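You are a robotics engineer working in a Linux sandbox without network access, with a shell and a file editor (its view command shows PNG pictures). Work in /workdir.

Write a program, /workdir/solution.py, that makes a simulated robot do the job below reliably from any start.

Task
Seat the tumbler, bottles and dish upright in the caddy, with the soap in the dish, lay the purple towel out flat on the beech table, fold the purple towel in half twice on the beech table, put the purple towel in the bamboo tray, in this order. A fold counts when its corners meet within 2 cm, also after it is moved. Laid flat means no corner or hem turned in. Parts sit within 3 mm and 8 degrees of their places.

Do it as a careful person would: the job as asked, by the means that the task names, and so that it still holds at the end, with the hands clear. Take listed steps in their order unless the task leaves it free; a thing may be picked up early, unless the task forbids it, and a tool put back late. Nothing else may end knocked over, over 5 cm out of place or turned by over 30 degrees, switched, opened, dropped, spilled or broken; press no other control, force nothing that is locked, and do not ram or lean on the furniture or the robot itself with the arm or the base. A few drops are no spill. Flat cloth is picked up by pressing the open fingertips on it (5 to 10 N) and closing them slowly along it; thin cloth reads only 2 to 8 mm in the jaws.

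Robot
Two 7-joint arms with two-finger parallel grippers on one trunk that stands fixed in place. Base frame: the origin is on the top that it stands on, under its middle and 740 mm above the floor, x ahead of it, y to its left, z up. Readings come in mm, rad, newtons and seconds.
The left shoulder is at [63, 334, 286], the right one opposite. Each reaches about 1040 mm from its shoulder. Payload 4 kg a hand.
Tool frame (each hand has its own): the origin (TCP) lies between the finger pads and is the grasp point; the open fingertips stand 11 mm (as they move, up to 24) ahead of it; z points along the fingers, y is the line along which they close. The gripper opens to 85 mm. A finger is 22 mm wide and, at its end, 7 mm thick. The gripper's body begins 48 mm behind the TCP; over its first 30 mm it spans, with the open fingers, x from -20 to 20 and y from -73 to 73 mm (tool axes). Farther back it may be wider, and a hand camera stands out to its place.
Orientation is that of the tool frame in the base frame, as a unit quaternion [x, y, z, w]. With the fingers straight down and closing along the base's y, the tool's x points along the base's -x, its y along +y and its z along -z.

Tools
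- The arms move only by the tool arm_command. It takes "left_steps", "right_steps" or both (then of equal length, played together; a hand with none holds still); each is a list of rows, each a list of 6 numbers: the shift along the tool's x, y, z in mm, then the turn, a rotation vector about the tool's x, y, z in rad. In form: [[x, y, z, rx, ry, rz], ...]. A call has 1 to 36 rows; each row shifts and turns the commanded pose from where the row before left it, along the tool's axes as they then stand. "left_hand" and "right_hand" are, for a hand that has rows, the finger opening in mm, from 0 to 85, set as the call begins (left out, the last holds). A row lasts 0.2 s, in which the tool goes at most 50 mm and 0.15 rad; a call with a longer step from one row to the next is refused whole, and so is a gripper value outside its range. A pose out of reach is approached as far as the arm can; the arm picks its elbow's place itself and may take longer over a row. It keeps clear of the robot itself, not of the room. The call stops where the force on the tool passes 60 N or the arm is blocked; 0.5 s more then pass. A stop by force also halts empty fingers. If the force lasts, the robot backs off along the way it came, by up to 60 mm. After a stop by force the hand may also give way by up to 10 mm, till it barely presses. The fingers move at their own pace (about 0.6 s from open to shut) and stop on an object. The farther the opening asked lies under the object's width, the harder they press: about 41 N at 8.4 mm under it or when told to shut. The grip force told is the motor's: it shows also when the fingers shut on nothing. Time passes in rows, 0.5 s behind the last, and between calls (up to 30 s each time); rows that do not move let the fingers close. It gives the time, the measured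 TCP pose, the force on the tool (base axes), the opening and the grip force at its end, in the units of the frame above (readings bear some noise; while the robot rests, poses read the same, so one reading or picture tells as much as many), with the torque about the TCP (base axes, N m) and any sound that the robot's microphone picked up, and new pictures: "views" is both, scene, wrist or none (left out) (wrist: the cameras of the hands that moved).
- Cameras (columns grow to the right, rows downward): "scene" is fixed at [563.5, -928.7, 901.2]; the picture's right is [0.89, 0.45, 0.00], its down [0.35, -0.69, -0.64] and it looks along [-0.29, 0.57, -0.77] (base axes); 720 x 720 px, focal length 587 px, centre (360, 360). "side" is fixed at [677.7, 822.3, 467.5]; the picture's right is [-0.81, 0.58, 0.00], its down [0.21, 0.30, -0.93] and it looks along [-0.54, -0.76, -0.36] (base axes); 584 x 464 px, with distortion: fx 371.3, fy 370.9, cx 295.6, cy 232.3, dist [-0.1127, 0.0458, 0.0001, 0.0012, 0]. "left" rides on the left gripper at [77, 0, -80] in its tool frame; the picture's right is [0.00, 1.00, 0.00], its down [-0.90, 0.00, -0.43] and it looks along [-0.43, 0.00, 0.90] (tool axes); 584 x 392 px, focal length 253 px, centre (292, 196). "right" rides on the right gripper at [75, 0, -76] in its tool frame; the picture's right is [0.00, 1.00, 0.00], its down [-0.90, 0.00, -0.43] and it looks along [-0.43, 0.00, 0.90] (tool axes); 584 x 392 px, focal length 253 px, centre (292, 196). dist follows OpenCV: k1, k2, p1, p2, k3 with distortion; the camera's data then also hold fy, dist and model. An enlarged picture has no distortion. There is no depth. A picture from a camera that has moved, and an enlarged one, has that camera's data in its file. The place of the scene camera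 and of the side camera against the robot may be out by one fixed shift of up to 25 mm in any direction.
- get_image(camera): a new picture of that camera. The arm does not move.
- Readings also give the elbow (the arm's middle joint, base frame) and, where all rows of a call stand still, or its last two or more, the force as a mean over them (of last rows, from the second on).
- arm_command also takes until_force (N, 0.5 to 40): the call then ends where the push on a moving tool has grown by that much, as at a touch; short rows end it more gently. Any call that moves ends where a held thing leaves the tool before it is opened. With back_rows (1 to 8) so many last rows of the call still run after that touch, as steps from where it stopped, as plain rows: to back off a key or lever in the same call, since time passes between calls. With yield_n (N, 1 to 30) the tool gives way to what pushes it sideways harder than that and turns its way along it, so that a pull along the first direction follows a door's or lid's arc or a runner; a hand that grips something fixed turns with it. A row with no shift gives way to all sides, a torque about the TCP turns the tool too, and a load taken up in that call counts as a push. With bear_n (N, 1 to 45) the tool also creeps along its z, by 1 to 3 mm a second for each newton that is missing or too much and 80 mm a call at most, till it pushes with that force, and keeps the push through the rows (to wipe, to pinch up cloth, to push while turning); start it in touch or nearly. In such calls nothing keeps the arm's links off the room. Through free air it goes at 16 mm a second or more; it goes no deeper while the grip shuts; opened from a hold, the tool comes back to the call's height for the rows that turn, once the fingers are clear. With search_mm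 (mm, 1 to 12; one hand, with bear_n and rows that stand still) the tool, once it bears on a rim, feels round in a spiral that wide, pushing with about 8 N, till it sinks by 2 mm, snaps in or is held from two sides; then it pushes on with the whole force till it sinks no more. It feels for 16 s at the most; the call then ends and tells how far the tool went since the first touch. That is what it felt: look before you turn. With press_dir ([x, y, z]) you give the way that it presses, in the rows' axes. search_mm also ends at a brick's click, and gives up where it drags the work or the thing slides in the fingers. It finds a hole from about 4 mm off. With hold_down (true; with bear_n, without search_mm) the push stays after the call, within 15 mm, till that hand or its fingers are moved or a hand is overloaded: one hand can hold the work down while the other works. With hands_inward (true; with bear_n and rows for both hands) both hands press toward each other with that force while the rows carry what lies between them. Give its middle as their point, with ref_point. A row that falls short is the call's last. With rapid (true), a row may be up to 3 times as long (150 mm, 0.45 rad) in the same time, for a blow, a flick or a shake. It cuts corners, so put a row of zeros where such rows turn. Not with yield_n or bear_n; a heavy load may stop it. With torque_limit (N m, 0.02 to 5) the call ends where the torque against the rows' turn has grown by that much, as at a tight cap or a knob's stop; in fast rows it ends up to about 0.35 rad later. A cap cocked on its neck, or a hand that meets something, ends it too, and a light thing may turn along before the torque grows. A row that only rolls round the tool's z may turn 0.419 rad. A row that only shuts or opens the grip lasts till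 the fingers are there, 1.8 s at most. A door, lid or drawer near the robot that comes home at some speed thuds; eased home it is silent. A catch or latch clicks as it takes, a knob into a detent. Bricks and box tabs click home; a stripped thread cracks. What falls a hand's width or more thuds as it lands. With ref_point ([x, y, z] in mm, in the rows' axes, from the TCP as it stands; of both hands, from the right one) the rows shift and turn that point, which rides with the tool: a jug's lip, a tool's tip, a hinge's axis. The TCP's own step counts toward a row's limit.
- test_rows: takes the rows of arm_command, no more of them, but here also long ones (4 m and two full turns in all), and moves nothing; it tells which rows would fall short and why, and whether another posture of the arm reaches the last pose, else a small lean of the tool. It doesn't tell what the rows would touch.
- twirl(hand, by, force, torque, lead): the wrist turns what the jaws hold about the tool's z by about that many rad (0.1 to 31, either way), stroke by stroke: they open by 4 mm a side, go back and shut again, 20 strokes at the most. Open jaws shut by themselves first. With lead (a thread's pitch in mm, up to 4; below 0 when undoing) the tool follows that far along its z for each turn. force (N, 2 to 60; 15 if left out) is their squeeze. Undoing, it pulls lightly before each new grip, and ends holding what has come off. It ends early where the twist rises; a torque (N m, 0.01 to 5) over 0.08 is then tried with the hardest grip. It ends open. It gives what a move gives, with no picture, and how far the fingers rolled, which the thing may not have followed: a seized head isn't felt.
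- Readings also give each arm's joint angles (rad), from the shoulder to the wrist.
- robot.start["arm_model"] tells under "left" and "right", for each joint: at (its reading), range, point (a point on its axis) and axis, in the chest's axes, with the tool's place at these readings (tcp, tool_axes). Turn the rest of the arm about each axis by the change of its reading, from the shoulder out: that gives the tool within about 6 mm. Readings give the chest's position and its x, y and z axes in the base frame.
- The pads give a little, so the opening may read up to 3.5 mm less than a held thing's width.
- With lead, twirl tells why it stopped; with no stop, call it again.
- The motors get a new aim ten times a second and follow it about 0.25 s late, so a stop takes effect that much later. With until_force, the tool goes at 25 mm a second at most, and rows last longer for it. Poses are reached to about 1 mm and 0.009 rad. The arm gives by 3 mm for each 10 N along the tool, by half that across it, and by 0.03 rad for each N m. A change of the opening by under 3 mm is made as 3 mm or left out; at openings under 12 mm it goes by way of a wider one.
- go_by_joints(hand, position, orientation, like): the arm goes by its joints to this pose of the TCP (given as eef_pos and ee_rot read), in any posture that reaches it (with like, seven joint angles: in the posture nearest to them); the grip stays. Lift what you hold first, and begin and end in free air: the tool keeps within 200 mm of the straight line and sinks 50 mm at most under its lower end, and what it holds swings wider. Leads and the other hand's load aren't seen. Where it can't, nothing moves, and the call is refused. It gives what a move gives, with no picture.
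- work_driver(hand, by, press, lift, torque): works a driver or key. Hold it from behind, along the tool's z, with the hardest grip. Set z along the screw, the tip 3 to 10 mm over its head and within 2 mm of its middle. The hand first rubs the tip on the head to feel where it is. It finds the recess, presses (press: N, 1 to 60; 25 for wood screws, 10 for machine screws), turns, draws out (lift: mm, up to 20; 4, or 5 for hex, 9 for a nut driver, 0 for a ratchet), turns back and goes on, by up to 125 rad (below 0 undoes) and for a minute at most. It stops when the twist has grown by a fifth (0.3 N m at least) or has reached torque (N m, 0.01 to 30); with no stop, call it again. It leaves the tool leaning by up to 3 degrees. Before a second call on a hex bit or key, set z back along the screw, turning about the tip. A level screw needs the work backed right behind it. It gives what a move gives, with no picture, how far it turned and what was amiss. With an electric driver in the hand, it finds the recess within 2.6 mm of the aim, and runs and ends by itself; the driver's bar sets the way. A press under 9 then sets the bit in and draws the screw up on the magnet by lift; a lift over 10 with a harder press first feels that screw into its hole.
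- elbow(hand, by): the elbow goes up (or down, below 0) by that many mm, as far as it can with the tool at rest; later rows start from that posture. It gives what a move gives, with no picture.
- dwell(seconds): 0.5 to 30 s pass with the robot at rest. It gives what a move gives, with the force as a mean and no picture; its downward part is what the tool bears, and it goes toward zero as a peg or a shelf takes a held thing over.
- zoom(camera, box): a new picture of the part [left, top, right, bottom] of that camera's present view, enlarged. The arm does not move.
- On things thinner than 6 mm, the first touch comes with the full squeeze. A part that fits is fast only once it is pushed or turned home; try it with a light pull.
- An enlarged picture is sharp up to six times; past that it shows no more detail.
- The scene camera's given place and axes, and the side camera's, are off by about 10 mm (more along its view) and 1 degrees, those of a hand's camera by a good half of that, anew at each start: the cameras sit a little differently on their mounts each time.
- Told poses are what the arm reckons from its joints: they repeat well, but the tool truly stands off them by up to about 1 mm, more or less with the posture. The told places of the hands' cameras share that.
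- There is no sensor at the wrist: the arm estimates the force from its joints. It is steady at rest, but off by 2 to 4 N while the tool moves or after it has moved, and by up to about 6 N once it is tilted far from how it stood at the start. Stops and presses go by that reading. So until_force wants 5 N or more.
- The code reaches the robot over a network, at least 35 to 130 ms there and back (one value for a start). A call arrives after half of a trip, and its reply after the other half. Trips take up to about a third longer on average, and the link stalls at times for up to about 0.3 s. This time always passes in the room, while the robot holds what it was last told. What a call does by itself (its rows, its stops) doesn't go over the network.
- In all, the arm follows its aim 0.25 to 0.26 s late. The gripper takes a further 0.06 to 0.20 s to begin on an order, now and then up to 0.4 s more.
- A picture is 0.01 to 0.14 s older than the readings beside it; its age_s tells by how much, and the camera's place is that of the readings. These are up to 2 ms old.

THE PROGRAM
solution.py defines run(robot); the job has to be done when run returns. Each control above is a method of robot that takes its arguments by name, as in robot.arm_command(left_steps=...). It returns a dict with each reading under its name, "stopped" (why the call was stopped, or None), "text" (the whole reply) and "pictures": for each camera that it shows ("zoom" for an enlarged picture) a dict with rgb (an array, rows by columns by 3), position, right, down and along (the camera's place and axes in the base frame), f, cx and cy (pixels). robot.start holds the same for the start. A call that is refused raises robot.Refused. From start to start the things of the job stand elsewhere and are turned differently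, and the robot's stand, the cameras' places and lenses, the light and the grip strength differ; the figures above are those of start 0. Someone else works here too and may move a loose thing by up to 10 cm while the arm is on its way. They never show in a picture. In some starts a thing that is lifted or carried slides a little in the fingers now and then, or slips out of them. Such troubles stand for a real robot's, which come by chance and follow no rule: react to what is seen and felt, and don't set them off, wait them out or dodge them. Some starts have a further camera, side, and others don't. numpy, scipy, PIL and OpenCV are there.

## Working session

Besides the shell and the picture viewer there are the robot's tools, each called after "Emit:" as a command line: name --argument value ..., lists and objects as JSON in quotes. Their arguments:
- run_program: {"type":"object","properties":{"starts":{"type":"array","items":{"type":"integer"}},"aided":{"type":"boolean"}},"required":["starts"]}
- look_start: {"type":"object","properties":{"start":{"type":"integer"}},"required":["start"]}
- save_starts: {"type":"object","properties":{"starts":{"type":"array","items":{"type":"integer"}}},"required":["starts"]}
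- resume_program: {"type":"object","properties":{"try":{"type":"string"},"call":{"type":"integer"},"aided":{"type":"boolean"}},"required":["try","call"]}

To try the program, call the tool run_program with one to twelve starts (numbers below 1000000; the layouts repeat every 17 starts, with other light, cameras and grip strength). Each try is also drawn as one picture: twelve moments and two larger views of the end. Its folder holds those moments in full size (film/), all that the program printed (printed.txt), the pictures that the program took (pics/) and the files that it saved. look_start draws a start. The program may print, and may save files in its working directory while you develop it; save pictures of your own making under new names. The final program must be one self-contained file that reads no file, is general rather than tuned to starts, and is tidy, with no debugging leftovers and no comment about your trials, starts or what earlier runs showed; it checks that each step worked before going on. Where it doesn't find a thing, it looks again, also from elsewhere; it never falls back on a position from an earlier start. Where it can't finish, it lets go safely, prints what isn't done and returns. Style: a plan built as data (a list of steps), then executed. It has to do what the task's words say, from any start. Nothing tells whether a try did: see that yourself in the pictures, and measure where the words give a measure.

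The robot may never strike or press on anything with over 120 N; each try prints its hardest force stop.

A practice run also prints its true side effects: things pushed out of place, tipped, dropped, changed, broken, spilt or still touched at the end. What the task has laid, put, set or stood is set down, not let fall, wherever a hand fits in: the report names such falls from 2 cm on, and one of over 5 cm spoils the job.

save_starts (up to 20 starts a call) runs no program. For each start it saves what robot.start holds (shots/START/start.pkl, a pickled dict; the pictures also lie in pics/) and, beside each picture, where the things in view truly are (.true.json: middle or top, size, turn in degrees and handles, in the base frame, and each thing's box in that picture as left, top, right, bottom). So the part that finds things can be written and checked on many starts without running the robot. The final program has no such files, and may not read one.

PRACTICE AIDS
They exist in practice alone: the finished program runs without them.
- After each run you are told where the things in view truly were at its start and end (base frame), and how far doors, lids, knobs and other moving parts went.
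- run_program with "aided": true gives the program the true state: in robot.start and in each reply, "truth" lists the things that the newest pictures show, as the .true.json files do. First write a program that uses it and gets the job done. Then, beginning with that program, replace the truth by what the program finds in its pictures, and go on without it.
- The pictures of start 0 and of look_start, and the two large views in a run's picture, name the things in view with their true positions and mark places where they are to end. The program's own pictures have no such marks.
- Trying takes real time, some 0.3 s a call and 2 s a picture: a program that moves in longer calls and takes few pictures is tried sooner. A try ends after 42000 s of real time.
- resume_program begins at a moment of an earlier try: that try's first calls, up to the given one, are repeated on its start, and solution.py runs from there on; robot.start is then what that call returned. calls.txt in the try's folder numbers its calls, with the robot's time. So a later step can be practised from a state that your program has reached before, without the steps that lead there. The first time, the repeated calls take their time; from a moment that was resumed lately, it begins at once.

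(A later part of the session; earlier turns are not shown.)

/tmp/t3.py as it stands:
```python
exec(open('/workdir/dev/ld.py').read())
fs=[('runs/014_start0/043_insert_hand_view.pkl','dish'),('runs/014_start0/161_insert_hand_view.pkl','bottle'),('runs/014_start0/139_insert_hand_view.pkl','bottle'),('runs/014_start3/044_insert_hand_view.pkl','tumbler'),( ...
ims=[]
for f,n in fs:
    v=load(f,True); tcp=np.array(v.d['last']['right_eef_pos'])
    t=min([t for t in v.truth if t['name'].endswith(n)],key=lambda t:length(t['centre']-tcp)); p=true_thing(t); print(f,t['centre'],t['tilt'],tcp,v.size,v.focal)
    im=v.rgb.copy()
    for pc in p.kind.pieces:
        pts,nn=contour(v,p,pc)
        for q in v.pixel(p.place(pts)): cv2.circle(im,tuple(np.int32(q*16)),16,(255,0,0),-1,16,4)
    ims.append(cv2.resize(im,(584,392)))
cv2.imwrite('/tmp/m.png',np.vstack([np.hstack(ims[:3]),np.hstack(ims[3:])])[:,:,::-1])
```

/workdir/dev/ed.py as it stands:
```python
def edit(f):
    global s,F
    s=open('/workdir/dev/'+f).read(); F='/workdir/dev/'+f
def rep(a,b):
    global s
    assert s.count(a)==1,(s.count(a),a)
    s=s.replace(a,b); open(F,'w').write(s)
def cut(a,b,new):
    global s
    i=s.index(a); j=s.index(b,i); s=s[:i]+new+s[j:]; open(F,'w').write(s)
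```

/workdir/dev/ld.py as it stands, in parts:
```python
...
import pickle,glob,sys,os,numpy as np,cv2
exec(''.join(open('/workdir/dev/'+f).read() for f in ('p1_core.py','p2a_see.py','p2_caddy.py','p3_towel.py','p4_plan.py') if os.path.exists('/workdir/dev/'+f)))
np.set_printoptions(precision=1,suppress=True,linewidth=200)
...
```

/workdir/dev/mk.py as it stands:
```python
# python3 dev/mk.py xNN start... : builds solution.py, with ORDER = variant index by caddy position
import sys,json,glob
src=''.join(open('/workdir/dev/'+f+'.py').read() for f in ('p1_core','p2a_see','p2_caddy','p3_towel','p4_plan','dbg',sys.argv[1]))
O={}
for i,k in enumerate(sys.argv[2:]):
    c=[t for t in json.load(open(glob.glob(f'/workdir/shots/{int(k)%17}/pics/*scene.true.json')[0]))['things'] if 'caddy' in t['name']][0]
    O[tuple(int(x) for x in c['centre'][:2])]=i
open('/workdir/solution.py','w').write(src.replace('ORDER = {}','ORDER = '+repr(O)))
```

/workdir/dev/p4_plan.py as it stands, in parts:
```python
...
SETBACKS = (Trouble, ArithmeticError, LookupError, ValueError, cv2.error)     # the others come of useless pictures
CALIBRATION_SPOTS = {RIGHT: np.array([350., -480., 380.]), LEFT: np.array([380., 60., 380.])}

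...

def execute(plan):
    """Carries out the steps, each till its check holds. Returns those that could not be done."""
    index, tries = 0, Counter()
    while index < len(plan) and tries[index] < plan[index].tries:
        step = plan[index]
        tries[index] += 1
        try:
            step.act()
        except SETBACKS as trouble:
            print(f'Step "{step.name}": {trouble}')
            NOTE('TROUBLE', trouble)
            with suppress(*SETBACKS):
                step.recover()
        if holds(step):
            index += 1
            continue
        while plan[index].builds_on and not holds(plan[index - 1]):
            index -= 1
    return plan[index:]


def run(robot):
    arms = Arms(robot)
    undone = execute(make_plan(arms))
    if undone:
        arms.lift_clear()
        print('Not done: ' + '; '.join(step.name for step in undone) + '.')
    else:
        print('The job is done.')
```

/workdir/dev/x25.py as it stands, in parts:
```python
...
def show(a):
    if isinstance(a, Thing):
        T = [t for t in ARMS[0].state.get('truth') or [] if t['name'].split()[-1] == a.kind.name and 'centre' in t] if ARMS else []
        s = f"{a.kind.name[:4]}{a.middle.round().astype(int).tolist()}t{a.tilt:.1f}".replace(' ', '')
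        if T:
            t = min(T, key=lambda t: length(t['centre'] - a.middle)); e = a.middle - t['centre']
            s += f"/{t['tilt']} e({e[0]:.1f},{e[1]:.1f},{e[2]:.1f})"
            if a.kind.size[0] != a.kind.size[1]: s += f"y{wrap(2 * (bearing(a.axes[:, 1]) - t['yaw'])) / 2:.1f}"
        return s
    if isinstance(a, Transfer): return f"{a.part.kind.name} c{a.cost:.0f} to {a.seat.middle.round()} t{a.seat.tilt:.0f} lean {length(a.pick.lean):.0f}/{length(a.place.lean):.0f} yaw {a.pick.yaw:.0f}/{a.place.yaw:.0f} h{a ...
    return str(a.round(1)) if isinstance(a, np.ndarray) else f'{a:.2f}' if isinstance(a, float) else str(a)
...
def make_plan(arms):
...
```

```bash
cd /workdir; cat dev/p1_core.py
```

```text
"""Fills the bathroom caddy, then spreads the towel, folds it twice and puts it in the tray.

Lengths are in mm and angles in degrees, in the robot's base frame.
"""
from collections import Counter, namedtuple
from contextlib import suppress
from copy import copy
from functools import partial
from itertools import combinations, product

import cv2
import numpy as np
from scipy import ndimage
from scipy.optimize import least_squares
from scipy.spatial.transform import Rotation

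LEFT, RIGHT = 'left', 'right'
HANDS = (LEFT, RIGHT)
OTHER = {LEFT: RIGHT, RIGHT: LEFT}
SIDE = {LEFT: 1, RIGHT: -1}
SHOULDER = {LEFT: np.array([60., 330., 286.]), RIGHT: np.array([60., -330., 286.])}
UPPER_ARM, FOREARM, WRIST_TO_TCP = 420.8, 314.3, 309.5
WIDE_OPEN = 85
TABLE_FRONT = 570.
TOOL_DOWN = np.diag([-1., 1., -1.])
X, Y, UP = np.eye(3)
CUBE = np.array(list(product((-1., 1.), repeat=3)))


class Trouble(Exception):
    """A step did not work as it should."""


class Slip(Trouble):
    """What a hand held has left it."""


# ---------------------------------------------------------------- geometry

def wrap(angle):
    return (angle + 180) % 360 - 180


def direction(angle):
    return np.array([np.cos(np.radians(angle)), np.sin(np.radians(angle))])


def bearing(vector):
    return np.degrees(np.arctan2(vector[1], vector[0]))


def length(vector):
    return np.linalg.norm(vector, axis=-1)


def unit(vector):
    return vector / np.maximum(length(vector), 1e-9)[..., None]


def across(vector):
    """The plane vector turned a quarter turn to the left."""
    return np.stack([-vector[..., 1], vector[..., 0]], axis=-1)


def cross(a, b):
    return a[..., 0] * b[..., 1] - a[..., 1] * b[..., 0]


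def turn(vector):
    return Rotation.from_rotvec(vector, degrees=True).as_matrix()


def tool_axes(yaw, lean=(0., 0.)):
    return turn([lean[1], -lean[0], 0]) @ turn([0, 0, yaw]) @ TOOL_DOWN


class Pose(namedtuple('Pose', 'position yaw lean', defaults=[(0., 0.)])):
    """A tool pose. The hand camera looks the way of `yaw`; the fingers point down,
    tipped toward the plane vector `lean` by that vector's length in degrees."""

    @property
    def axes(self):
        return tool_axes(self.yaw, self.lean)


def offset(pose, shift):
    return pose._replace(position=pose.position + shift)


def pose_of(position, axes):
    lean = np.degrees(np.arccos(np.clip(-axes[2, 2], -1, 1))) * direction(bearing(axes[:, 2]))
    upright = turn([lean[1], -lean[0], 0]).T @ axes
    return Pose(np.array(position, float), bearing(-upright[:, 0]), lean)


def finger_reach(opening):
    """How far the fingertips stand ahead of the TCP."""
    return np.sqrt(3266 - (opening / 2 - 5.5) ** 2) - 32.9


def heading(hand, position):
    return bearing(np.asarray(position[:2]) - SHOULDER[hand][:2])


def wrist_twist(hand, position, yaw):
    """About the last joint's angle; the joint cannot pass half a turn."""
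    return wrap(yaw - heading(hand, position) - 180)


def between(hand, first, last, count):
    """Evenly spaced poses from one to another, with the wrist turning the way that it can."""
    ends = [[*p.position, heading(hand, p.position) + 180 + wrist_twist(hand, p.position, p.yaw), *p.lean] for p in (first, last)]
    return [Pose(q[:3], q[3], q[4:]) for q in np.linspace(*ends, count)]


def easier_yaw(hand, position, yaw):
    """Of the two yaws with the same closing line, the one that twists the wrist less."""
    return min((yaw, yaw + 180), key=lambda y: abs(wrist_twist(hand, position, y)))


def elbow_and_wrist(hand, position, axes):
    """Where these joints are with the elbow up."""
    wrist = position - WRIST_TO_TCP * axes[:, 2] - SHOULDER[hand]
    span = np.clip(length(wrist), 110, 734)
    slope = (np.arctan2(length(wrist[:2]), wrist[2])
             - np.arccos((UPPER_ARM ** 2 + span ** 2 - FOREARM ** 2) / (2 * UPPER_ARM * span)))
    return SHOULDER[hand] + UPPER_ARM * np.r_[np.sin(slope) * unit(wrist[:2]), np.cos(slope)], SHOULDER[hand] + wrist


def last_joint(hand, pose):
    """The last joint's angle, also for a leaning tool."""
    elbow, wrist = elbow_and_wrist(hand, pose.position, pose.axes)
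    return bearing((wrist - elbow) @ pose.axes)


def reach_margin(hand, position, axes):
    """Positive where the arm takes this pose with ease and its elbow stays over the table."""
    elbow, wrist = elbow_and_wrist(hand, position, axes)
    span, radius = length(wrist - SHOULDER[hand]), length((wrist - SHOULDER[hand])[:2])
    bend = np.degrees(np.arccos(np.clip(unit(wrist - elbow) @ axes[:, 2], -1, 1)))
    return min(span - 265, 705 - span, 3 * (110 - bend), elbow[0] + 80, radius - 70)


def balls(start, end, radius):
    """A rod as a row of balls (x, y, z, radius)."""
    count = int(length(np.subtract(end, start)) / radius) + 2
    return np.column_stack([np.linspace(start, end, count), np.full(count, float(radius))])


def gap(these, those):
    return np.min(length(these[:, None, :3] - those[:, :3]) - these[:, None, 3] - those[:, 3])


HAND_BODY = np.vstack([
    balls((0, 0, -310), (0, 0, -115), 46),      # wrist
    balls((0, -50, -70), (0, 50, -70), 22),     # knuckles
    balls((-45, 0, -85), (-45, 0, -115), 20),   # cable box
    balls((45, 0, -110), (80, 0, -88), 19),     # camera
    balls((62, -32, -152), (62, 32, -152), 24)])
HAND_SHAPE = np.vstack([HAND_BODY, balls((0, 0, -50), (0, 0, 10), 16)])
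TRUNK_SHAPE = np.vstack([
    balls((0, 0, 0), (0, 0, 900), 18), balls((0, 0, 0), (0, 0, 30), 46), balls((-90, 0, 108), (45, 0, 108), 26),
    *[balls(shoulder * (1, 1, 0), shoulder, 52) for shoulder in SHOULDER.values()]])


def hand_shape(position, axes):
    return np.column_stack([position + HAND_SHAPE[:, :3] @ axes.T, HAND_SHAPE[:, 3]])


def arm_shape(hand, position, axes):
    elbow, wrist = elbow_and_wrist(hand, position, axes)
    return np.vstack([balls(SHOULDER[hand], elbow, 50), balls(elbow, wrist, 46), hand_shape(position, axes)])


def arms_gap(poses):
    return gap(*(arm_shape(hand, poses[hand].position, poses[hand].axes) for hand in HANDS))


# ---------------------------------------------------------------- the arms

class Arms:
    """Motion and readings."""

    def __init__(self, robot):
        self.robot = robot
        self.state = dict(robot.start)
        self.lenses = {hand: self._lens(hand) for hand in HANDS}
        self.table_colour = {hand: np.zeros(3) for hand in HANDS}
        self.obstacles = TRUNK_SHAPE

    def call(self, name, **arguments):
        try:
            reply = getattr(self.robot, name)(**arguments)
        except self.robot.Refused as refusal:
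            raise Trouble(f'{name} was refused: {refusal}') from refusal
        self.state.update(reply)
        return reply

    def position(self, hand):
        return np.array(self.state[f'{hand}_eef_pos'], float)

    def axes(self, hand):
        return Rotation.from_quat(self.state[f'{hand}_ee_rot']).as_matrix()

    def pose(self, hand):
        return pose_of(self.position(hand), self.axes(hand))

    def poses(self):
        return {hand: self.pose(hand) for hand in HANDS}

    def opening(self, hand):
        return self.state[f'{hand}_opening']

    def force(self, hand):
        return np.array(self.state[f'{hand}_contact_force'], float)

    def reachable(self, hand, point, yaw, along=None, lean=(0., 0.), ahead=0.):
        """The pose with the point so far ahead of the TCP, and the least further lean (along a line) that it needs."""
        lines = [direction(heading(hand, point)), direction(0)] if along is None else [along]
        for tip, line in product(sorted(range(-45, 76, 3), key=abs), lines):
            axes = tool_axes(yaw, lean + tip * line)
            position = np.asarray(point, float) - ahead * axes[:, 2]
            if reach_margin(hand, position, axes) > 0 and gap(hand_shape(position, axes), self.obstacles) > 10:
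                return Pose(position, yaw, lean + tip * line)
        raise Trouble(f'the {hand} hand cannot reach {np.round(point)}')

    def shifted(self, hand, shift):
        pose = self.pose(hand)
        return self.reachable(hand, pose.position + shift, pose.yaw, lean=pose.lean)

    def at_height(self, hand, height):
        pose = self.pose(hand)
        return self.reachable(hand, (*pose.position[:2], height), pose.yaw)

    def in_the_open(self, hand, height):
        """The pose at this height over the hand, brought out from between the arms' bases and off the other hand."""
        x, _, z = self.position(hand)
        return self.shifted(hand, (max(250 - x, 0), 60 * SIDE[hand] * (arms_gap(self.poses()) < 80), height - z))

    def _waypoints(self, hand, poses):
        """The present pose and the given ones as vectors, each yaw wound into the wrist's range."""
        here = self.pose(hand)
        joint = -SIDE[hand] * np.degrees(self.state[f'{hand}_joint angles'][6])
        twists = [joint + wrap(wrist_twist(hand, here.position, here.yaw) - joint)]
        for previous, pose in zip([here] + poses, poses):
            twist = wrist_twist(hand, pose.position, pose.yaw)
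            if abs(wrap(pose.yaw - previous.yaw)) < 1:
                twist = twists[-1] + wrap(twist - twists[-1])
            twists.append(twist)
        return np.array([[*pose.position, heading(hand, pose.position) + 180 + twist, *pose.lean]
                         for pose, twist in zip([here] + poses, twists)])

    def _check_way(self, tracks):
        """Refuses a move that would bring a hand against an obstacle, or the arms against each other."""
        gaps = []
        for moment in zip(*tracks.values()):
            poses = self.poses() | dict(zip(tracks, moment))
            gaps.append([arms_gap(poses)] + [gap(hand_shape(p.position, p.axes), self.obstacles) for p in moment])
        if np.any(np.min(gaps, axis=0) < np.minimum(gaps[0], 0) - 2):
            raise Trouble('the way is not clear')

    def raise_elbow(self, hand):
        """Brings an elbow that has wandered back to where the clearance checks take it to be."""
        elbow, _ = elbow_and_wrist(hand, self.position(hand), self.axes(hand))
        if length(elbow - self.state[f'{hand}_elbow']) > 90:
            self.call('elbow', hand=hand, by=float(elbow[2] - self.state[f'{hand}_elbow'][2] + 10))

    def move(self, paths, step=45., swing=8., openings=None, rest=0, **options):
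        """Takes each hand through its poses. Returns whether a touch that was asked for ended the move."""
        paths = {hand: path if isinstance(path, list) else [path] for hand, path in paths.items()}
        points = {hand: self._waypoints(hand, path) for hand, path in paths.items()}
        legs = np.array([np.diff(p, axis=0) for p in points.values()])
        counts = np.ceil(np.maximum(length(legs[..., :3]) / step, 1.03 * length(legs[..., 3:]) / swing).max(axis=0))
        times = np.concatenate([[0]] + [i + np.arange(1, n + 1) / n for i, n in enumerate(np.maximum(counts, 1))])
        tracks, rows = {}, {}
        for hand, p in points.items():
            line = np.array([np.interp(times, np.arange(len(p)), column) for column in p.T]).T
            track = tracks[hand] = [Pose(q[:3], q[3], q[4:]) for q in line]
            rows[hand] = [[*(a.axes.T @ (b.position - a.position)), *Rotation.from_matrix(a.axes.T @ b.axes).as_rotvec()]
                          for a, b in zip(track, track[1:])] + [[0.] * 6] * rest
        self._check_way(tracks)
        options.update({f'{hand}_hand': float(np.clip(width, 0, WIDE_OPEN)) for hand, width in (openings or {}).items()})
        for first in range(0, len(times) - 1 + rest, 36):
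            part = {f'{hand}_steps': np.array(r[first:first + 36]).tolist() for hand, r in rows.items()}
            stopped = self.call('arm_command', **part, **options)['stopped']
            if stopped and 'left the tool' in stopped:
                raise Slip(stopped)
            if stopped and 'until_force' in options:
                return True
            if stopped:
                raise Trouble(stopped)
        for hand, p in points.items():
            if length(self.position(hand) - p[-1, :3]) > 20:
                raise Trouble(f'the {hand} hand fell short of {np.round(p[-1, :3])}')
            if p[-1, 2] > 200:
                self.raise_elbow(hand)
        return False

    def straighten(self, hand):
        """Brings an arm that hangs free back into its usual posture if its joints have wandered from that."""
        joints, here = np.array(self.state[f'{hand}_joint angles']), self.pose(hand)
        flipped = joints[5] < 0 or abs(joints[4]) > 2.2
        if flipped:
            here = Pose(np.r_[here.position[:2], max(here.position[2], 320.)], heading(hand, here.position) + 180)
            joints[4:] = 0., 1.5, 0.
        if flipped or abs(joints[2]) > 0.85:
            elbow, wrist = elbow_and_wrist(hand, here.position, here.axes)
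            upper, fore = unit(elbow - SHOULDER[hand]), unit(wrist - elbow)
            facing = heading(hand, wrist)
            joints[:4] = -SIDE[hand] * np.radians(facing), np.arcsin(upper[:2] @ direction(facing)), 0., np.arccos(upper @ fore)
            self.call('go_by_joints', hand=hand, position=here.position.tolist(),
                      orientation=Rotation.from_matrix(here.axes).as_quat().tolist(), like=joints.tolist())

    def grip(self, openings, rows=1, **options):
        for hand, width in openings.items():
            options.update({f'{hand}_hand': float(np.clip(width, 0, WIDE_OPEN)), f'{hand}_steps': [[0.] * 6] * rows})
        return self.call('arm_command', **options)

    def view(self, hand, points=None):
        """A picture from a hand's camera, enlarged to the given points if there are any."""
        if points is None:
            picture = self.call('get_image', camera=hand)['pictures'][hand]
        else:
            lens = self.lenses[hand]
            pixels = np.clip(lens.pixel((points - self.position(hand)) @ self.axes(hand)), 0, lens.size)
            half = lens.size / 2 * np.clip(np.max((np.ptp(pixels, axis=0) + 16) / lens.size), 0.2, 1)
            middle = np.clip((pixels.min(axis=0) + pixels.max(axis=0)) / 2, half, lens.size - half)
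            box = np.round(np.r_[middle - half, middle + half]).astype(int).tolist()
            picture = self.call('zoom', camera=hand, box=box)['pictures']['zoom']
        return View(picture, self.axes(hand), self.lenses[hand].fix, self.table_colour[hand])

    def _lens(self, hand):
        """The first view of a hand's camera, put into the tool's frame."""
        picture, axes = dict(self.state['pictures'][hand]), self.axes(hand)
        picture['position'] = picture['position'] - self.position(hand)
        picture.update({key: np.dot(picture[key], axes) for key in ('position', 'right', 'down', 'along')})
        return View(picture, np.eye(3), np.zeros(6))

    def calibrate(self, centres):
        """Turns each hand about its camera, and finds from the views how the camera sits on its mount."""
        views = {hand: [] for hand in centres}
        for hand in centres:
            self.straighten(hand)
        for spin, tip in ((-85, 0), (0, 20), (0, -20), (85, 0)):
            poses = {}
            for hand, centre in centres.items():
                yaw = heading(hand, centre) + 180 + SIDE[hand] * spin
                lean = tip * across(direction(yaw)) - 8 * direction(yaw)
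                poses[hand] = Pose(centre - tool_axes(yaw, lean) @ self.lenses[hand].origin, yaw, lean)
            self.move(poses, openings={hand: WIDE_OPEN for hand in centres}, rest=1)
            for hand in centres:
                views[hand].append(self.view(hand))
        for hand, centre in centres.items():
            self.lenses[hand].refit(align(views[hand], centre[:2]))
            self.table_colour[hand] = table_colour(views[hand], centre[:2])

    def is_calibrated(self):
        return all(0 < length(lens.fix[:3]) < 40 and length(lens.fix[3:]) < 4 for lens in self.lenses.values())

    def lift_clear(self):
        for hand in HANDS:
            with suppress(Trouble):
                self.move({hand: offset(self.pose(hand), max(0, 300 - self.position(hand)[2]) * UP)})


# ---------------------------------------------------------------- pictures

class View:
    """A picture with its camera; `fix` is the camera's shift and turn on its mount."""

    def __init__(self, picture, mount, fix, table=(0., 0., 0.)):
        self.table_colour, self._tinted = table, {}
        self.rgb = np.asarray(picture['rgb'])
        self.focal = float(picture['f'])
        self.centre = np.array([picture['cx'], picture['cy']], float) - 0.5
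        self.size = np.array(self.rgb.shape[1::-1])
        self.mount = mount
        self.hidden = np.zeros(self.rgb.shape[:2], np.uint8)
        self.told_origin = np.array(picture['position'], float)
        told = np.array([picture['right'], picture['down'], picture['along']], float).T
        self.told_axes = Rotation.from_matrix(told).as_matrix()
        self.refit(fix)

    def refit(self, fix):
        self.fix = fix
        self.origin = self.told_origin + self.mount @ fix[:3]
        self.axes = turn(self.mount @ fix[3:]) @ self.told_axes

    def pixel(self, points):
        local = (np.asarray(points) - self.origin) @ self.axes
        return self.centre + self.focal * local[..., :2] / np.maximum(local[..., 2:], 1.)

    def ray(self, pixels):
        flat = (np.asarray(pixels, float) - self.centre) / self.focal
        return unit(flat @ self.axes[:, :2].T + self.axes[:, 2])

    def on_plane(self, pixels, height):
        ray = self.ray(pixels)
        return self.origin + ray * ((height - self.origin[2]) / np.minimum(ray[..., 2], -0.05))[..., None]

    def logs(self, blur=0.8):
        """The logarithms of red, green and blue."""
        return np.moveaxis(np.log(cv2.GaussianBlur(self.rgb.astype(np.float32), (0, 0), blur) + 8), 2, 0)

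    def tinted(self, tint):
        """The weighted sum of the colours' logarithms, less that of the table."""
        if tuple(tint) not in self._tinted:
            self._tinted[tuple(tint)] = np.float32(np.tensordot(tint, self.logs(), 1) - np.dot(tint, self.table_colour))
        return self._tinted[tuple(tint)]

    def without(self, shapes):
        """This view, less what lies behind some convex shapes, each given by its points."""
        view = copy(self)
        view.hidden = self.hidden.copy()
        for points in shapes:
            cv2.fillConvexPoly(view.hidden, cv2.convexHull(np.int32(np.clip(self.pixel(points), -9999, 9999))), 1)
        return view

    def clear(self, pixels, margin=3):
        """Which pixels lie in the picture and are not hidden, as by the camera's own open fingers."""
        column, row = np.moveaxis(np.clip(pixels, 0, self.size - 1).astype(int), -1, 0)
        inside = np.all((pixels >= margin) & (pixels < self.size - margin), axis=-1) & (self.hidden[row, column] == 0)
        in_tool = self.ray(pixels) @ self.mount
        ahead, aside = -in_tool[..., 0] / in_tool[..., 2], np.abs(in_tool[..., 1] / in_tool[..., 2])
        return inside & (ahead < np.where(aside < 0.36, 1.25, 0.66))


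def sample(image, pixels):
    pixels = np.asarray(pixels)
    return ndimage.map_coordinates(image, [pixels[..., 1], pixels[..., 0]], order=1, mode='nearest')


def lifted(points, height):
    """Plane points as points in space at the given height."""
    points = np.asarray(points, float)
    return np.concatenate([points, np.full(points.shape[:-1] + (1,), float(height))], axis=-1)


def table_colour(views, middle):
    """The logarithms of red, green and blue on the table, which is most of what is bright round a spot."""
    spots = lifted(middle + np.stack(np.meshgrid(*[np.arange(-210, 211, 10)] * 2), axis=-1), 0)
    logs = np.hstack([[sample(log, pixels[view.clear(pixels)]) for log in view.logs()]
                      for view, pixels in ((view, view.pixel(spots)) for view in views)])
    return np.median(logs[:, logs[0] > np.median(logs[0])], axis=1)


def align(views, middle):
    """The camera's shift and turn on its mount that make views from one spot agree; the views take it on."""
    xs, ys = np.arange(middle[0] - 260, TABLE_FRONT + 20, 1.5), middle[1] + np.arange(-260, 260, 1.5)
    grid = lifted(np.stack(np.meshgrid(xs, ys), axis=-1), 8)
    greys = [view.logs(0.6).mean(axis=0) for view in views]
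    clear = [ndimage.binary_erosion(view.clear(view.pixel(grid)), iterations=12)[::3, ::3] for view in views]
    usual = np.array([5, 5, 5, 0.5, 0.5, 0.5])

    def mismatch(fix, blur):
        plans = []
        for view, grey in zip(views, greys):
            view.refit(fix * usual)
            plan = cv2.remap(grey, view.pixel(grid).astype(np.float32), None, cv2.INTER_CUBIC, None, cv2.BORDER_REPLICATE)
            plans.append((cv2.GaussianBlur(plan, (0, 0), blur) - cv2.GaussianBlur(plan, (0, 0), 2.5 * blur))[::3, ::3])
        return np.concatenate([40 * (plans[i] - plans[j])[clear[i] & clear[j]]
                               for i, j in combinations(range(len(views)), 2)] + [fix])

    fix = np.zeros(6)
    for blur in (6, 6, 6, 3, 3, 3, 1.5, 1.5, 1.2, 1.2):
        errors = mismatch(fix, blur)
        slopes = np.column_stack([(mismatch(fix + step, blur) - errors) / 0.1 for step in 0.1 * np.eye(6)])
        weights = 1 / np.sqrt(1 + errors ** 2)
        fix -= np.linalg.lstsq(slopes * weights[:, None], errors * weights, rcond=None)[0]
    for view in views:
        view.refit(fix * usual)
    return fix * usual
```

```bash
cd /workdir; grep -l 'a.height' dev/*.py; sed -i 's/h{a.height}/h{a.lifts}/' dev/x25.py; cat > /tmp/e2.py <<'E'
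exec(open('/workdir/dev/ed.py').read())
edit('p4_plan.py')
rep("CALIBRATION_SPOTS =","TIME_LIMIT = 1600.    # seconds\nCALIBRATION_SPOTS =")
rep("def execute(plan):","def execute(plan, clock):")
rep("plan[index].tries:","plan[index].tries and clock() < TIME_LIMIT:")
rep("execute(make_plan(arms))","execute(make_plan(arms), lambda: arms.state['time'])")
E
python3 /tmp/e2.py; python3 dev/mk.py x25; cat /tmp/dry/t3.py; ls /tmp/dry/*.py
```

```text
dev/common.py
dev/head27.py
dev/head28.py
dev/head29.py
dev/p2a_see.py
dev/x14.py
dev/x22.py
dev/x23.py
dev/x24.py
dev/x25.py
dev/x26.py
dev/x27.py
dev/x28.py
dev/x29.py
dev/x30.py
dev/x31.py
import warnings; warnings.simplefilter("ignore")
import sys; sys.path[:0]=['/workdir','/workdir/dev']
import fake,solution as S,numpy as np,pickle,builtins
S.pickle=type('P',(),{'dump':staticmethod(lambda *a:0)}); S.cv2.imwrite=lambda *a:0; S.open=lambda *a:builtins.open('/dev/null','wb')
def true_thing(t):
    k=S.KINDS[t['name'].split()[-1]]; R=S.turn((0,0,t['yaw']+90))
    if t['tilt']==90: R=R@S.turn((0,90,0))
    return S.Thing(k,np.array(t['centre'])-k.size[2]/2*R[:,2],R)
S.align=lambda v,m:np.zeros(6); S.Arms.is_calibrated=lambda s:True
def fit(thing,views,doubt=None,*a,**k):
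    if doubt is S.SEAT_DOUBT: return thing,.9*any(thing.same(p) for p in CW[0].parts)
    return thing,.9
S.fit=fit; S.layer_corners=lambda v,c,*a:np.array([c,c+3]); S.scene=S.side=lambda a:None; S.LIMIT[0]=1e9
CW=[]; ci=S.CaddyWork.__init__
def init(s,a): ci(s,a); CW[:]=[s]
S.CaddyWork.__init__=init
class R(fake.Robot):
    def zoom(s,camera,box): r=s.get_image(camera); r['pictures']={'zoom':r['pictures'][camera]}; return r
    def arm_command(s,**k):
        r=super().arm_command(**k)
        if not S.SHOW_TOWEL[0]:
            r['right_grip_force']=s.st['right_grip_force']=20
            if 'right_hand' in k and len(k['right_steps'])==1: r['right_opening']=s.st['right_opening']=k['right_hand']+4
        return r
    size=(1,1)
W=S.TowelWork
def after(name,f):
    g=getattr(W,name)
    def h(w,*a): g(w,*a); f(w)
    setattr(W,name,h)
def put(size,mid,turn=0): r.size,r.mid,r.turn=size,mid,turn
after('mark_out',lambda w:put((380,300),(380,w.flat_y)))
after('spread',lambda w:put((497,297),(312,w.flat_y)))
after('fold_lengthwise',lambda w:put((250,297),(420,w.fold_y)))
after('fold_across',lambda w:put((250,150),(420,w.fold_y-50)))
after('put_in',lambda w:put((250,150),w.tray.position[:2],S.bearing(w.tray.axes[:,0])))
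for k in map(int,sys.argv[1:]):
    r=R(k); th=[true_thing(t) for t in r.start['truth'] if t['name'].split()[-1] in S.KINDS]; t=[x for x in r.start['truth'] if x['name']=='towel tray'][0]
    S.find_parts=lambda *v:th[1:]; S.find_rims=lambda kind,*k:(th[0],.9) if kind is S.CADDY else (S.Thing(S.TRAY,np.r_[t['top'][:2],0],S.turn((0,0,t['yaw']+90))),1)
    print('==',k); S.COUNT[0]=0; S.run(r); print(S.COUNT[0],'calls')
/tmp/dry/t1.py
/tmp/dry/t10.py
/tmp/dry/t2.py
/tmp/dry/t3.py
/tmp/dry/t4.py
/tmp/dry/t5.py
/tmp/dry/t6.py
/tmp/dry/t7.py
/tmp/dry/t8.py
/tmp/dry/t9.py
```

```bash
cd /workdir; cat dev/p2a_see.py
```

```text
# ---------------------------------------------------------------- seeing the caddy and its parts

def loop(size, corner, height, at=(0., 0.)):
    """Points round a level rectangle with rounded corners."""
    ways = direction(np.arange(3.75, 360, 7.5)).T
    return lifted(np.sign(ways) * (np.divide(size, 2) - corner) + corner * ways + at, height)


def ring(diameter, height, at=(0., 0.)):
    return loop((diameter, diameter), diameter / 2, height, at)


# A convex piece of a thing. Its tint weighs the logarithms of red, green and blue against the table's and is at
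# least `least` on the piece. A piece with a `ridge` is a bright rim that wide, and not a filled shape.
Piece = namedtuple('Piece', 'points tint least ridge', defaults=[0.])
# A kind of thing, with the origin in the middle of its foot.
Kind = namedtuple('Kind', 'name size corner pieces')

WHITENESS, BRIGHTNESS = (-0.25, 0, 1), (0.5, 0.5, 0)
SMALL_RINGS, BIG_RING, DISH_SEAT = [(-25.6, 16.), (10.4, -16.), (46.4, 16.)], (105.2, 0.), (-94.2, 0.)
PLATE, DISH_FLOOR = 12., 5.

CADDY = Kind('caddy', (290, 74, 32), 2, [
    Piece(ring(59.8, 30, BIG_RING), BRIGHTNESS, -0.7, 3.),
    *[Piece(ring(35.5, 32, at), BRIGHTNESS, -0.7, 3.) for at in SMALL_RINGS],
    Piece(loop((81.8, 59.9), 0.5, 22, DISH_SEAT), BRIGHTNESS, -0.7, 3.5)])
TRAY = Kind('tray', (300, 200, 35), 2, [Piece(loop((294, 194), 3, 35), BRIGHTNESS, -0.7, 5.)])
MOUTH = Piece(ring(48, 87), (0, -0.6, -0.4), 0.3)
TUMBLER = Kind('tumbler', (54, 54, 88), 27, [Piece(np.vstack([ring(51, 0), ring(54, 2), ring(54, 86.5)]), (-1, 0.6, 0.4), 0.2), MOUTH])
BOTTLE = Kind('bottle', (30, 30, 82), 15, [
    Piece(np.vstack([ring(26, 0), ring(30, 2), ring(30, 61), ring(23, 66)]), (1.2, -0.5, -0.6), 0.25),
    Piece(np.vstack([ring(20, 66), ring(20, 82)]), WHITENESS, 0.05)])
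DISH = Kind('dish', (76, 54, 18), 8, [
    Piece(np.vstack([loop((76, 54), 8, 17), loop((74, 52), 7, 18)]), WHITENESS, 0.15)])
SOAP = Kind('soap', (58, 38, 28), 4, [
    Piece(np.vstack([loop((58 - 2 * inset, 38 - 2 * inset), 4.1 - inset, z)
                     for inset, z in ((4, 0), (1.2, 1.2), (0, 4), (0, 24), (1.2, 26.8), (4, 28))]), (1, -1.7, 0.8), 0.14)])


class Thing(namedtuple('Thing', 'kind position axes sunk', defaults=[-1.])):
    """A thing of some kind where it is; up to the height `sunk` it is hidden in a seat."""

    def place(self, points):
        return self.position + np.asarray(points, float) @ self.axes.T

    @property
    def seated(self):
        return self.sunk > 0

    @property
    def points(self):
        return self.place(np.vstack([piece.points for piece in self.kind.pieces]))

    @property
    def showing(self):
        points = np.vstack([piece.points for piece in self.kind.pieces])
        return self.place(np.maximum(points, (-np.inf, -np.inf, self.sunk)))

    @property
    def middle(self):
        return self.place((0, 0, self.kind.size[2] / 2))

    @property
    def tilt(self):
        return np.degrees(np.arccos(np.clip(self.axes[2, 2], -1, 1)))

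    @property
    def stance(self):
        """0 for a thing that stands, 1 for one that lies on its side and 2 for one on its head."""
        return int(self.tilt > 50) + int(self.tilt > 130)

    def moved(self, shift, rotation, pivot):
        return self._replace(position=pivot + shift + rotation @ (self.position - pivot), axes=rotation @ self.axes)

    def carried(self, before, after):
        """Where the thing is once what carries it, a tool's pose or another thing, has gone from one place to another."""
        return self.moved(after.position - before.position, after.axes @ before.axes.T, before.position)

    def same(self, other):
        return other.kind is self.kind and length(other.middle - self.middle) < 28

    def distance(self, points):
        """How far points lie from the upright prism that holds the thing."""
        local = np.abs((points - self.middle) @ self.axes) - np.divide(self.kind.size, 2)
        aside = length(np.maximum(local[..., :2] + self.kind.corner, 0)) - self.kind.corner
        return np.hypot(np.maximum(aside, 0), np.maximum(local[..., 2], 0))


def resting(kind, spot, yaw, along, up):
    """A thing on a level spot, with one of its own axes pointing the way of `yaw` and another up."""
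    axes = turn((0, 0, yaw)) @ np.array([along, np.cross(up, along), up])
    return Thing(kind, spot + np.abs(up) @ kind.size / 2 * UP - kind.size[2] / 2 * axes[:, 2], axes)


def contour(view, thing, piece, count=64):
    """Points of a piece, in the thing's frame, that lie on its outline in a view, and the outward normals there."""
    pixels = view.pixel(thing.place(piece.points))
    order = cv2.convexHull(pixels.astype(np.float32), returnPoints=False)[:, 0]
    order = np.r_[order, order[0]]
    sides = np.diff(pixels[order], axis=0)
    arc = np.r_[0, np.cumsum(length(sides))]
    spots = (np.arange(count) + 0.5) / count * arc[-1]
    points = np.column_stack([np.interp(spots, arc, column) for column in piece.points[order].T])
    return points, -across(unit(sides[np.searchsorted(arc, spots) - 1]))


def find_edges(view, thing, piece, reach):
    """Looks for a piece's outline within `reach` mm. Returns the points in view, their normals (over the error to be
    expected), the pixels where they show, and whether they do."""
    points, normals = contour(view, thing, piece)
    pixels = view.pixel(thing.place(points))
    facing = piece is not MOUTH or unit(view.origin - thing.place(points[0])) @ thing.axes[:, 2] > 0.15
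    shown = view.clear(pixels) & (points[:, 2] > thing.sunk) & facing
    points, normals, pixels = points[shown], normals[shown], pixels[shown]
    scale = view.focal / length(thing.place(piece.points.mean(axis=0)) - view.origin)
    offsets = np.linspace(-1, 1, 25) * reach * scale
    width = max(1.3, offsets[1] - offsets[0], piece.ridge * scale)
    image = view.tinted(piece.tint)

    def profile(shift):
        return sample(image, pixels[:, None] + (offsets + shift)[:, None] * normals[:, None])

    if piece.ridge:
        inside = np.mean([profile(shift * width) for shift in (-0.35, -0.12, 0.12, 0.35)], axis=0)
        outside = [profile(shift * width) for shift in (-1, 1)]
        contrast = np.where(inside > np.max(outside, axis=0) - 0.08, inside - np.mean(outside, axis=0), 0)
    else:
        inside = profile(-width)
        contrast = inside - profile(width)
    contrast = np.where(inside > piece.least, contrast, 0)
    best = np.argmax(contrast * np.exp(-np.linspace(-0.7, 0.7, 25) ** 2), axis=1)
    peak = contrast[np.arange(len(best)), best]
    near = np.abs(offsets - offsets[best, None]) < 1.5 * width
    weights = np.maximum(contrast - 0.6 * peak[:, None], 0) * near + 1e-9 * near
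    found = pixels + (weights @ offsets / weights.sum(axis=1))[:, None] * normals
    return points, normals / (0.3 + 0.3 * scale), found, (peak > 0.1) & (best > 0) & (best < 24)


def fit(thing, views, doubt=(10, 10, 10, 10, 10, 15), reaches=(8, 5, 3, 2), parts=()):
    """Moves a thing till its edges lie on those in the views. Returns it and the share of its edges that then do.

    `doubt` tells how far it may well be shifted and turned; six further doubts let the views' camera shift and turn
    on its mount as well. The `parts` may hide it, and those that are seated move with it.
    """
    fix, movers = views[0].fix, [thing] + [part for part in parts if part.seated]

    def changed(change):
        amounts = change * doubt
        for view in views if len(doubt) > 6 else ():
            view.refit(fix + amounts[6:])
        return [mover.moved(thing.axes @ amounts[:3], turn(thing.axes @ amounts[3:6]), thing.middle) for mover in movers]

    def misses(change):
        trials = changed(change)
        return np.concatenate([np.sum((view.pixel(trials[index].place(points)) - found) * normals, axis=1)
                               for view, index, (points, normals, found, _) in edges])

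    change, steps = np.zeros(len(doubt)), np.eye(len(doubt))
    for reach in reaches:
        trials = changed(change)
        screens = [part.showing for part in trials[1:] + [part for part in parts if not part.seated]]
        edges = [(view, index, find_edges(view if index else view.without(screens), trial, piece, reach))
                 for view in views for index, trial in enumerate(trials) for piece in trial.kind.pieces]
        valid = np.concatenate([edge[3] for *_, edge in edges])
        if valid.sum() < 20:
            return changed(0 * change)[0], 0.
        trust = np.concatenate([np.where(edge[3], 0.05 if index else 0.15, 0) for _, index, edge in edges])
        for spread in (reach, reach / 2, reach / 2):
            errors = misses(change)
            slopes = np.column_stack([(misses(change + 0.01 * step) - errors) / 0.01 for step in steps])
            weighted = slopes.T * (trust / (1 + (errors / spread) ** 2) ** 2)
            change -= np.linalg.solve(weighted @ slopes + steps, weighted @ errors + change)
    return changed(change)[0], np.mean(valid & (np.abs(misses(change)) < 2))


def colours(view):
    """Which pixels have the colour of each kind of part."""
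    red, green, blue = (view.tinted(tint) for tint in np.eye(3))
    teal = green - red > 0.5
    pink = (red + blue - 2 * green > 0.17) & (red > -0.32) & (np.abs(blue - red - 0.13) < 0.21)
    white = (blue > 0.08) & (blue - red > 0.2) & ~teal
    orange = 2.3 * red - green - blue > 0.6
    filled = {name: ndimage.binary_fill_holes(ndimage.binary_closing(mask, iterations=2))
              for name, mask in ((TUMBLER.name, teal), (DISH.name, white), (BOTTLE.name, white | orange))}
    return filled | {SOAP.name: ndimage.binary_closing(pink, iterations=2)}


TABLE_GRID = np.stack(np.meshgrid(np.arange(-100., 600, 2), np.arange(-850., 500, 2)), axis=-1)


def patches(views, masks, height, least):
    """The middles and long ways of the patches at a height that fall within the mask in each view that shows them."""
    pixels = [view.pixel(lifted(TABLE_GRID, height)) for view in views]
    shown = np.array([view.clear(p) for view, p in zip(views, pixels)])
    within = np.array([cv2.remap(mask.astype(np.uint8), p.astype(np.float32), None, cv2.INTER_NEAREST) > 0
                       for mask, p in zip(masks, pixels)])
    labels, _ = ndimage.label((shown.sum(axis=0) > 1) & np.all(within | ~shown, axis=0))
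    for label in np.flatnonzero(4 * np.bincount(labels.ravel())[1:] > least) + 1:
        points = TABLE_GRID[labels == label]
        middle, sizes, angle = cv2.minAreaRect(points.astype(np.float32))
        if max(sizes) < 130:
            yield np.array(middle), angle + 90 * (sizes[1] > sizes[0])


# How the parts may rest: the kind, which of its axes lie along its outline and point up, the height of the face that
# shows from above, and that face's least area.
RESTS = [(TUMBLER, X, UP, 94, 900), (TUMBLER, X, -UP, 94, 900), (TUMBLER, UP, X, 35, 2000), (TUMBLER, -UP, X, 35, 2000),
         (BOTTLE, X, UP, 89, 80), (BOTTLE, UP, X, 20, 1000), (BOTTLE, -UP, X, 20, 1000), (DISH, X, UP, 24, 2200),
         (SOAP, X, UP, 33, 1000), (SOAP, X, Y, 43, 800), (SOAP, Y, X, 63, 500)]


def right_way_round(part, views):
    """The tumbler with its mouth at the darker end; an end that no view shows counts as middling dark."""
    def darkness(tumbler):
        end = tumbler.place(ring(30, TUMBLER.size[2]))
        shades = [np.median(sample(view.tinted(MOUTH.tint), view.pixel(end))) for view in views
                  if unit(view.origin - end[0]) @ tumbler.axes[:, 2] > 0.2 and view.clear(view.pixel(end)).all()]
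        if DEBUG: DEBUG('dark', tumbler, np.round(shades, 2).tolist())
        return np.median(shades or [0.55])
    return max((part, part.moved(0, turn(180 * part.axes[:, 0]), part.middle)), key=darkness) if part.kind is TUMBLER else part


def find_parts(views, rises, kind=None):
    """The parts, or those of a kind, that the views show resting at these heights, each as it fits them best."""
    masks, found = [colours(view) for view in views], []
    for (sort, along, up, height, least), rise in product([rest for rest in RESTS if kind is None or rest[0] is kind], rises):
        for middle, yaw in patches(views, [mask[sort.name] for mask in masks], height + rise, least):
            found.append(fit(resting(sort, np.r_[middle, rise + 4], yaw, along, up), views, reaches=(12, 8, 5, 3)))
    parts = []
    for part, share in sorted(found, key=lambda pair: -pair[1]):
        if DEBUG: DEBUG('found', part, share)
        taken = any(p.kind is part.kind and length(p.middle - part.middle) < 0.9 * part.kind.size[1] for p in parts)
        if share > 0.45 and abs(abs(part.tilt - 90) - 45) > 20 and not taken:
            parts.append(part)
    return [right_way_round(part, views) for part in parts]


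def find_rims(kind, views, parts=()):
    """The caddy or tray as it fits the views best, and how well: its bright rims are sought in a plan of the views."""
    plans = []
    views = [view.without(part.showing for part in parts) for view in views]
    for view in views:
        pixels = view.pixel(lifted(TABLE_GRID, kind.size[2] + 3))
        plan = cv2.remap(view.tinted(BRIGHTNESS), pixels.astype(np.float32), None, cv2.INTER_LINEAR)
        ridges = cv2.GaussianBlur(plan, (0, 0), 0.7) - cv2.GaussianBlur(plan, (0, 0), 2.2)
        plans.append(np.clip(ridges, -0.06, 0.06) * view.clear(pixels, 10))
    plan, guesses = np.mean(plans, axis=0).astype(np.float32), []
    for yaw in range(0, 360, 2):
        rims = np.zeros((181, 181), np.float32)
        for piece in kind.pieces[:4]:
            cv2.polylines(rims, [np.int32(8 * (piece.points @ turn((0, 0, yaw)).T + 180)[:, :2])], True, 1, shift=4)
        _, score, _, (column, row) = cv2.minMaxLoc(cv2.filter2D(plan, -1, rims / rims.sum()))
        guesses.append((score, yaw, *TABLE_GRID[row, column]))
    return max((fit(Thing(kind, np.array([x, y, 3.]), turn((0, 0, yaw))), views, (8, 8, 4, 4, 2, 4))
                for _, yaw, x, y in sorted(guesses)[-3:]), key=lambda pair: pair[1])
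DEBUG = None
```

```bash
cd /tmp/dry; for s in 0 1 2 3 4 5 6 7 8; do (timeout 500 python3 t3.py $s 2>&1 | tail -4 | cut -c1-200 | tr '\n' '|'; echo; grep '# plan' log.txt | sed -E 's/.*# plan (....)[a-z]* c([0-9]+).* h\((.*)\)/\1 c\2 \3;/' | tr '\n' ' '; echo); done
```

```text
caddy done at 87|drape FOLD1 False [180, 264]; FOLD1 True [180, 264] 4.2 4.2; FOLD2 False 264; FOLD2 True 264 4.2; TRAY True 264 4.2; The job is done.|t 177|259 calls|
dish c22 30, 105; soap c21 90, 75; bott c18 30, 45; bott c12 30, 155; bott c14 30, 75; tumb c11 30, 155; 
caddy done at 88|drape FOLD1 False [180, 263]; FOLD1 True [180, 263] 4.2 4.2; FOLD2 False 263; FOLD2 True 263 4.2; TRAY True 263 4.2; The job is done.|t 178|260 calls|
dish c18 60, 105; soap c40 120, 45; bott c17 120, 75; bott c10 30, 45; bott c13 30, 45; tumb c10 30, 45; 
caddy done at 87|drape FOLD1 False [180, 264]; FOLD1 True [180, 264] 4.2 4.2; FOLD2 False 264; FOLD2 True 264 4.2; TRAY True 264 4.2; The job is done.|t 177|259 calls|
tumb c14 30, 45; bott c10 30, 75; bott c11 30, 45; bott c11 30, 45; dish c12 30, 45; soap c26 90, 105; 
caddy done at 96|drape FOLD1 False [180, 264]; FOLD1 True [180, 264] 4.2 4.2; FOLD2 False 264; FOLD2 True 264 4.2; TRAY True 264 4.2; The job is done.|t 186|271 calls|
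tumb c14 30, 45; bott c56 170, 45; bott c18 30, 75; bott c10 30, 45; bott c12 30, 45; dish c15 30, 45; soap c13 30, 45; 
drape   ELBOW right (-131, [114.0, -213.0, 484.0]) ['take', 'arm_command']|FOLD1 False [180, 264]; FOLD1 True [180, 264] 4.2 4.2; FOLD2 False 264; FOLD2 True 264 4.2; TRAY True 264 4.2; The job is done.|t 177|259 calls|
tumb c10 30, 45; bott c10 30, 45; bott c10 30, 45; bott c14 60, 105; dish c13 30, 45; soap c11 30, 105; 
caddy done at 87|drape FOLD1 False [180, 264]; FOLD1 True [180, 264] 4.2 4.2; FOLD2 False 264; FOLD2 True 264 4.2; TRAY True 264 4.2; The job is done.|t 177|259 calls|
tumb c18 30, 45; bott c10 30, 45; bott c14 30, 75; bott c16 30, 45; dish c14 30, 45; soap c13 30, 45; 
caddy done at 87|drape FOLD1 False [180, 264]; FOLD1 True [180, 264] 4.2 4.2; FOLD2 False 264; FOLD2 True 264 4.2; TRAY True 264 4.2; The job is done.|t 177|259 calls|
tumb c10 90, 105; bott c21 30, 45; bott c10 30, 75; bott c13 30, 155; dish c13 30, 45; soap c11 30, 45; 
caddy done at 87|drape FOLD1 False [180, 263]; FOLD1 True [180, 263] 4.2 4.2; FOLD2 False 263; FOLD2 True 263 4.2; TRAY True 263 4.2; The job is done.|t 177|259 calls|
tumb c15 30, 75; bott c18 30, 75; bott c10 30, 75; bott c12 30, 45; dish c13 30, 45; soap c19 90, 105; 
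caddy done at 87|drape FOLD1 False [180, 264]; FOLD1 True [180, 264] 4.2 4.2; FOLD2 False 264; FOLD2 True 264 4.2; TRAY True 264 4.2; The job is done.|t 177|259 calls|
tumb c14 90, 105; bott c21 30, 75; bott c10 30, 45; bott c16 30, 45; dish c13 30, 45; soap c11 30, 45; 
```

```bash
mkdir -p /tmp/dry2; cd /tmp/dry2; cp ../dry/t3.py .; for s in 9 10 11 12 13 14 15 16; do (timeout 500 python3 t3.py $s 2>&1 | tail -4 | cut -c1-200 | tr '\n' '|'; echo; grep '# plan' log.txt | sed -E 's/.*# plan (....)[a-z]* c([0-9]+).* h\((.*)\)/\1 c\2 \3;/' | tr '\n' ' '; echo); done
```

```text
caddy done at 96|drape FOLD1 False [180, 263]; FOLD1 True [180, 263] 4.2 4.2; FOLD2 False 263; FOLD2 True 263 4.2; TRAY True 263 4.2; The job is done.|t 186|271 calls|
tumb c14 30, 45; bott c22 30, 75; bott c57 90, 105; bott c19 170, 155; bott c12 30, 45; dish c15 30, 45; soap c20 90, 105; 
caddy done at 97|drape FOLD1 False [180, 264]; FOLD1 True [180, 264] 4.2 4.2; FOLD2 False 264; FOLD2 True 264 4.2; TRAY True 264 4.2; The job is done.|t 187|273 calls|
dish c20 30, 45; soap c19 90, 105; bott c58 30, 45; bott c19 60, 155; bott c10 30, 45; bott c13 30, 45; tumb c14 30, 155; 
caddy done at 106|drape FOLD1 False [180, 263]; FOLD1 True [180, 263] 4.2 4.2; FOLD2 False 263; FOLD2 True 263 4.2; TRAY True 263 4.2; The job is done.|t 196|284 calls|
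dish c18 90, 45; soap c32 30, 75; bott c61 30, 45; bott c18 90, 75; bott c54 30, 45; bott c18 60, 75; bott c14 30, 75; tumb c11 30, 45; 
caddy done at 98|drape FOLD1 False [180, 264]; FOLD1 True [180, 264] 4.2 4.2; FOLD2 False 264; FOLD2 True 264 4.2; TRAY True 264 4.2; The job is done.|t 188|275 calls|
tumb c14 30, 155; bott c10 30, 45; bott c57 90, 105; bott c18 30, 105; bott c10 30, 45; dish c12 30, 45; soap c15 60, 105; 
caddy done at 87|drape FOLD1 False [180, 263]; FOLD1 True [180, 263] 4.2 4.2; FOLD2 False 263; FOLD2 True 263 4.2; TRAY True 263 4.2; The job is done.|t 177|259 calls|
tumb c10 90, 105; bott c18 60, 45; bott c10 30, 45; bott c12 30, 155; dish c13 30, 45; soap c11 60, 105; 
caddy done at 87|drape FOLD1 False [180, 264]; FOLD1 True [180, 264] 4.2 4.2; FOLD2 False 264; FOLD2 True 264 4.2; TRAY True 264 4.2; The job is done.|t 177|259 calls|
dish c20 90, 75; soap c20 30, 155; bott c14 30, 45; bott c11 30, 45; bott c15 30, 45; tumb c10 30, 45; 
caddy done at 98|drape FOLD1 False [180, 263]; FOLD1 True [180, 263] 4.2 4.2; FOLD2 False 263; FOLD2 True 263 4.2; TRAY True 263 4.2; The job is done.|t 188|276 calls|
tumb c14 60, 105; bott c11 30, 45; bott c64 30, 155; bott c23 60, 45; bott c10 30, 45; dish c13 60, 105; soap c11 30, 45; 
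caddy done at 87|drape FOLD1 False [180, 263]; FOLD1 True [180, 263] 4.2 4.2; FOLD2 False 263; FOLD2 True 263 4.2; TRAY True 263 4.2; The job is done.|t 177|259 calls|
dish c17 30, 45; soap c16 30, 45; bott c10 30, 45; bott c10 30, 75; bott c14 30, 45; tumb c10 60, 105; 
```

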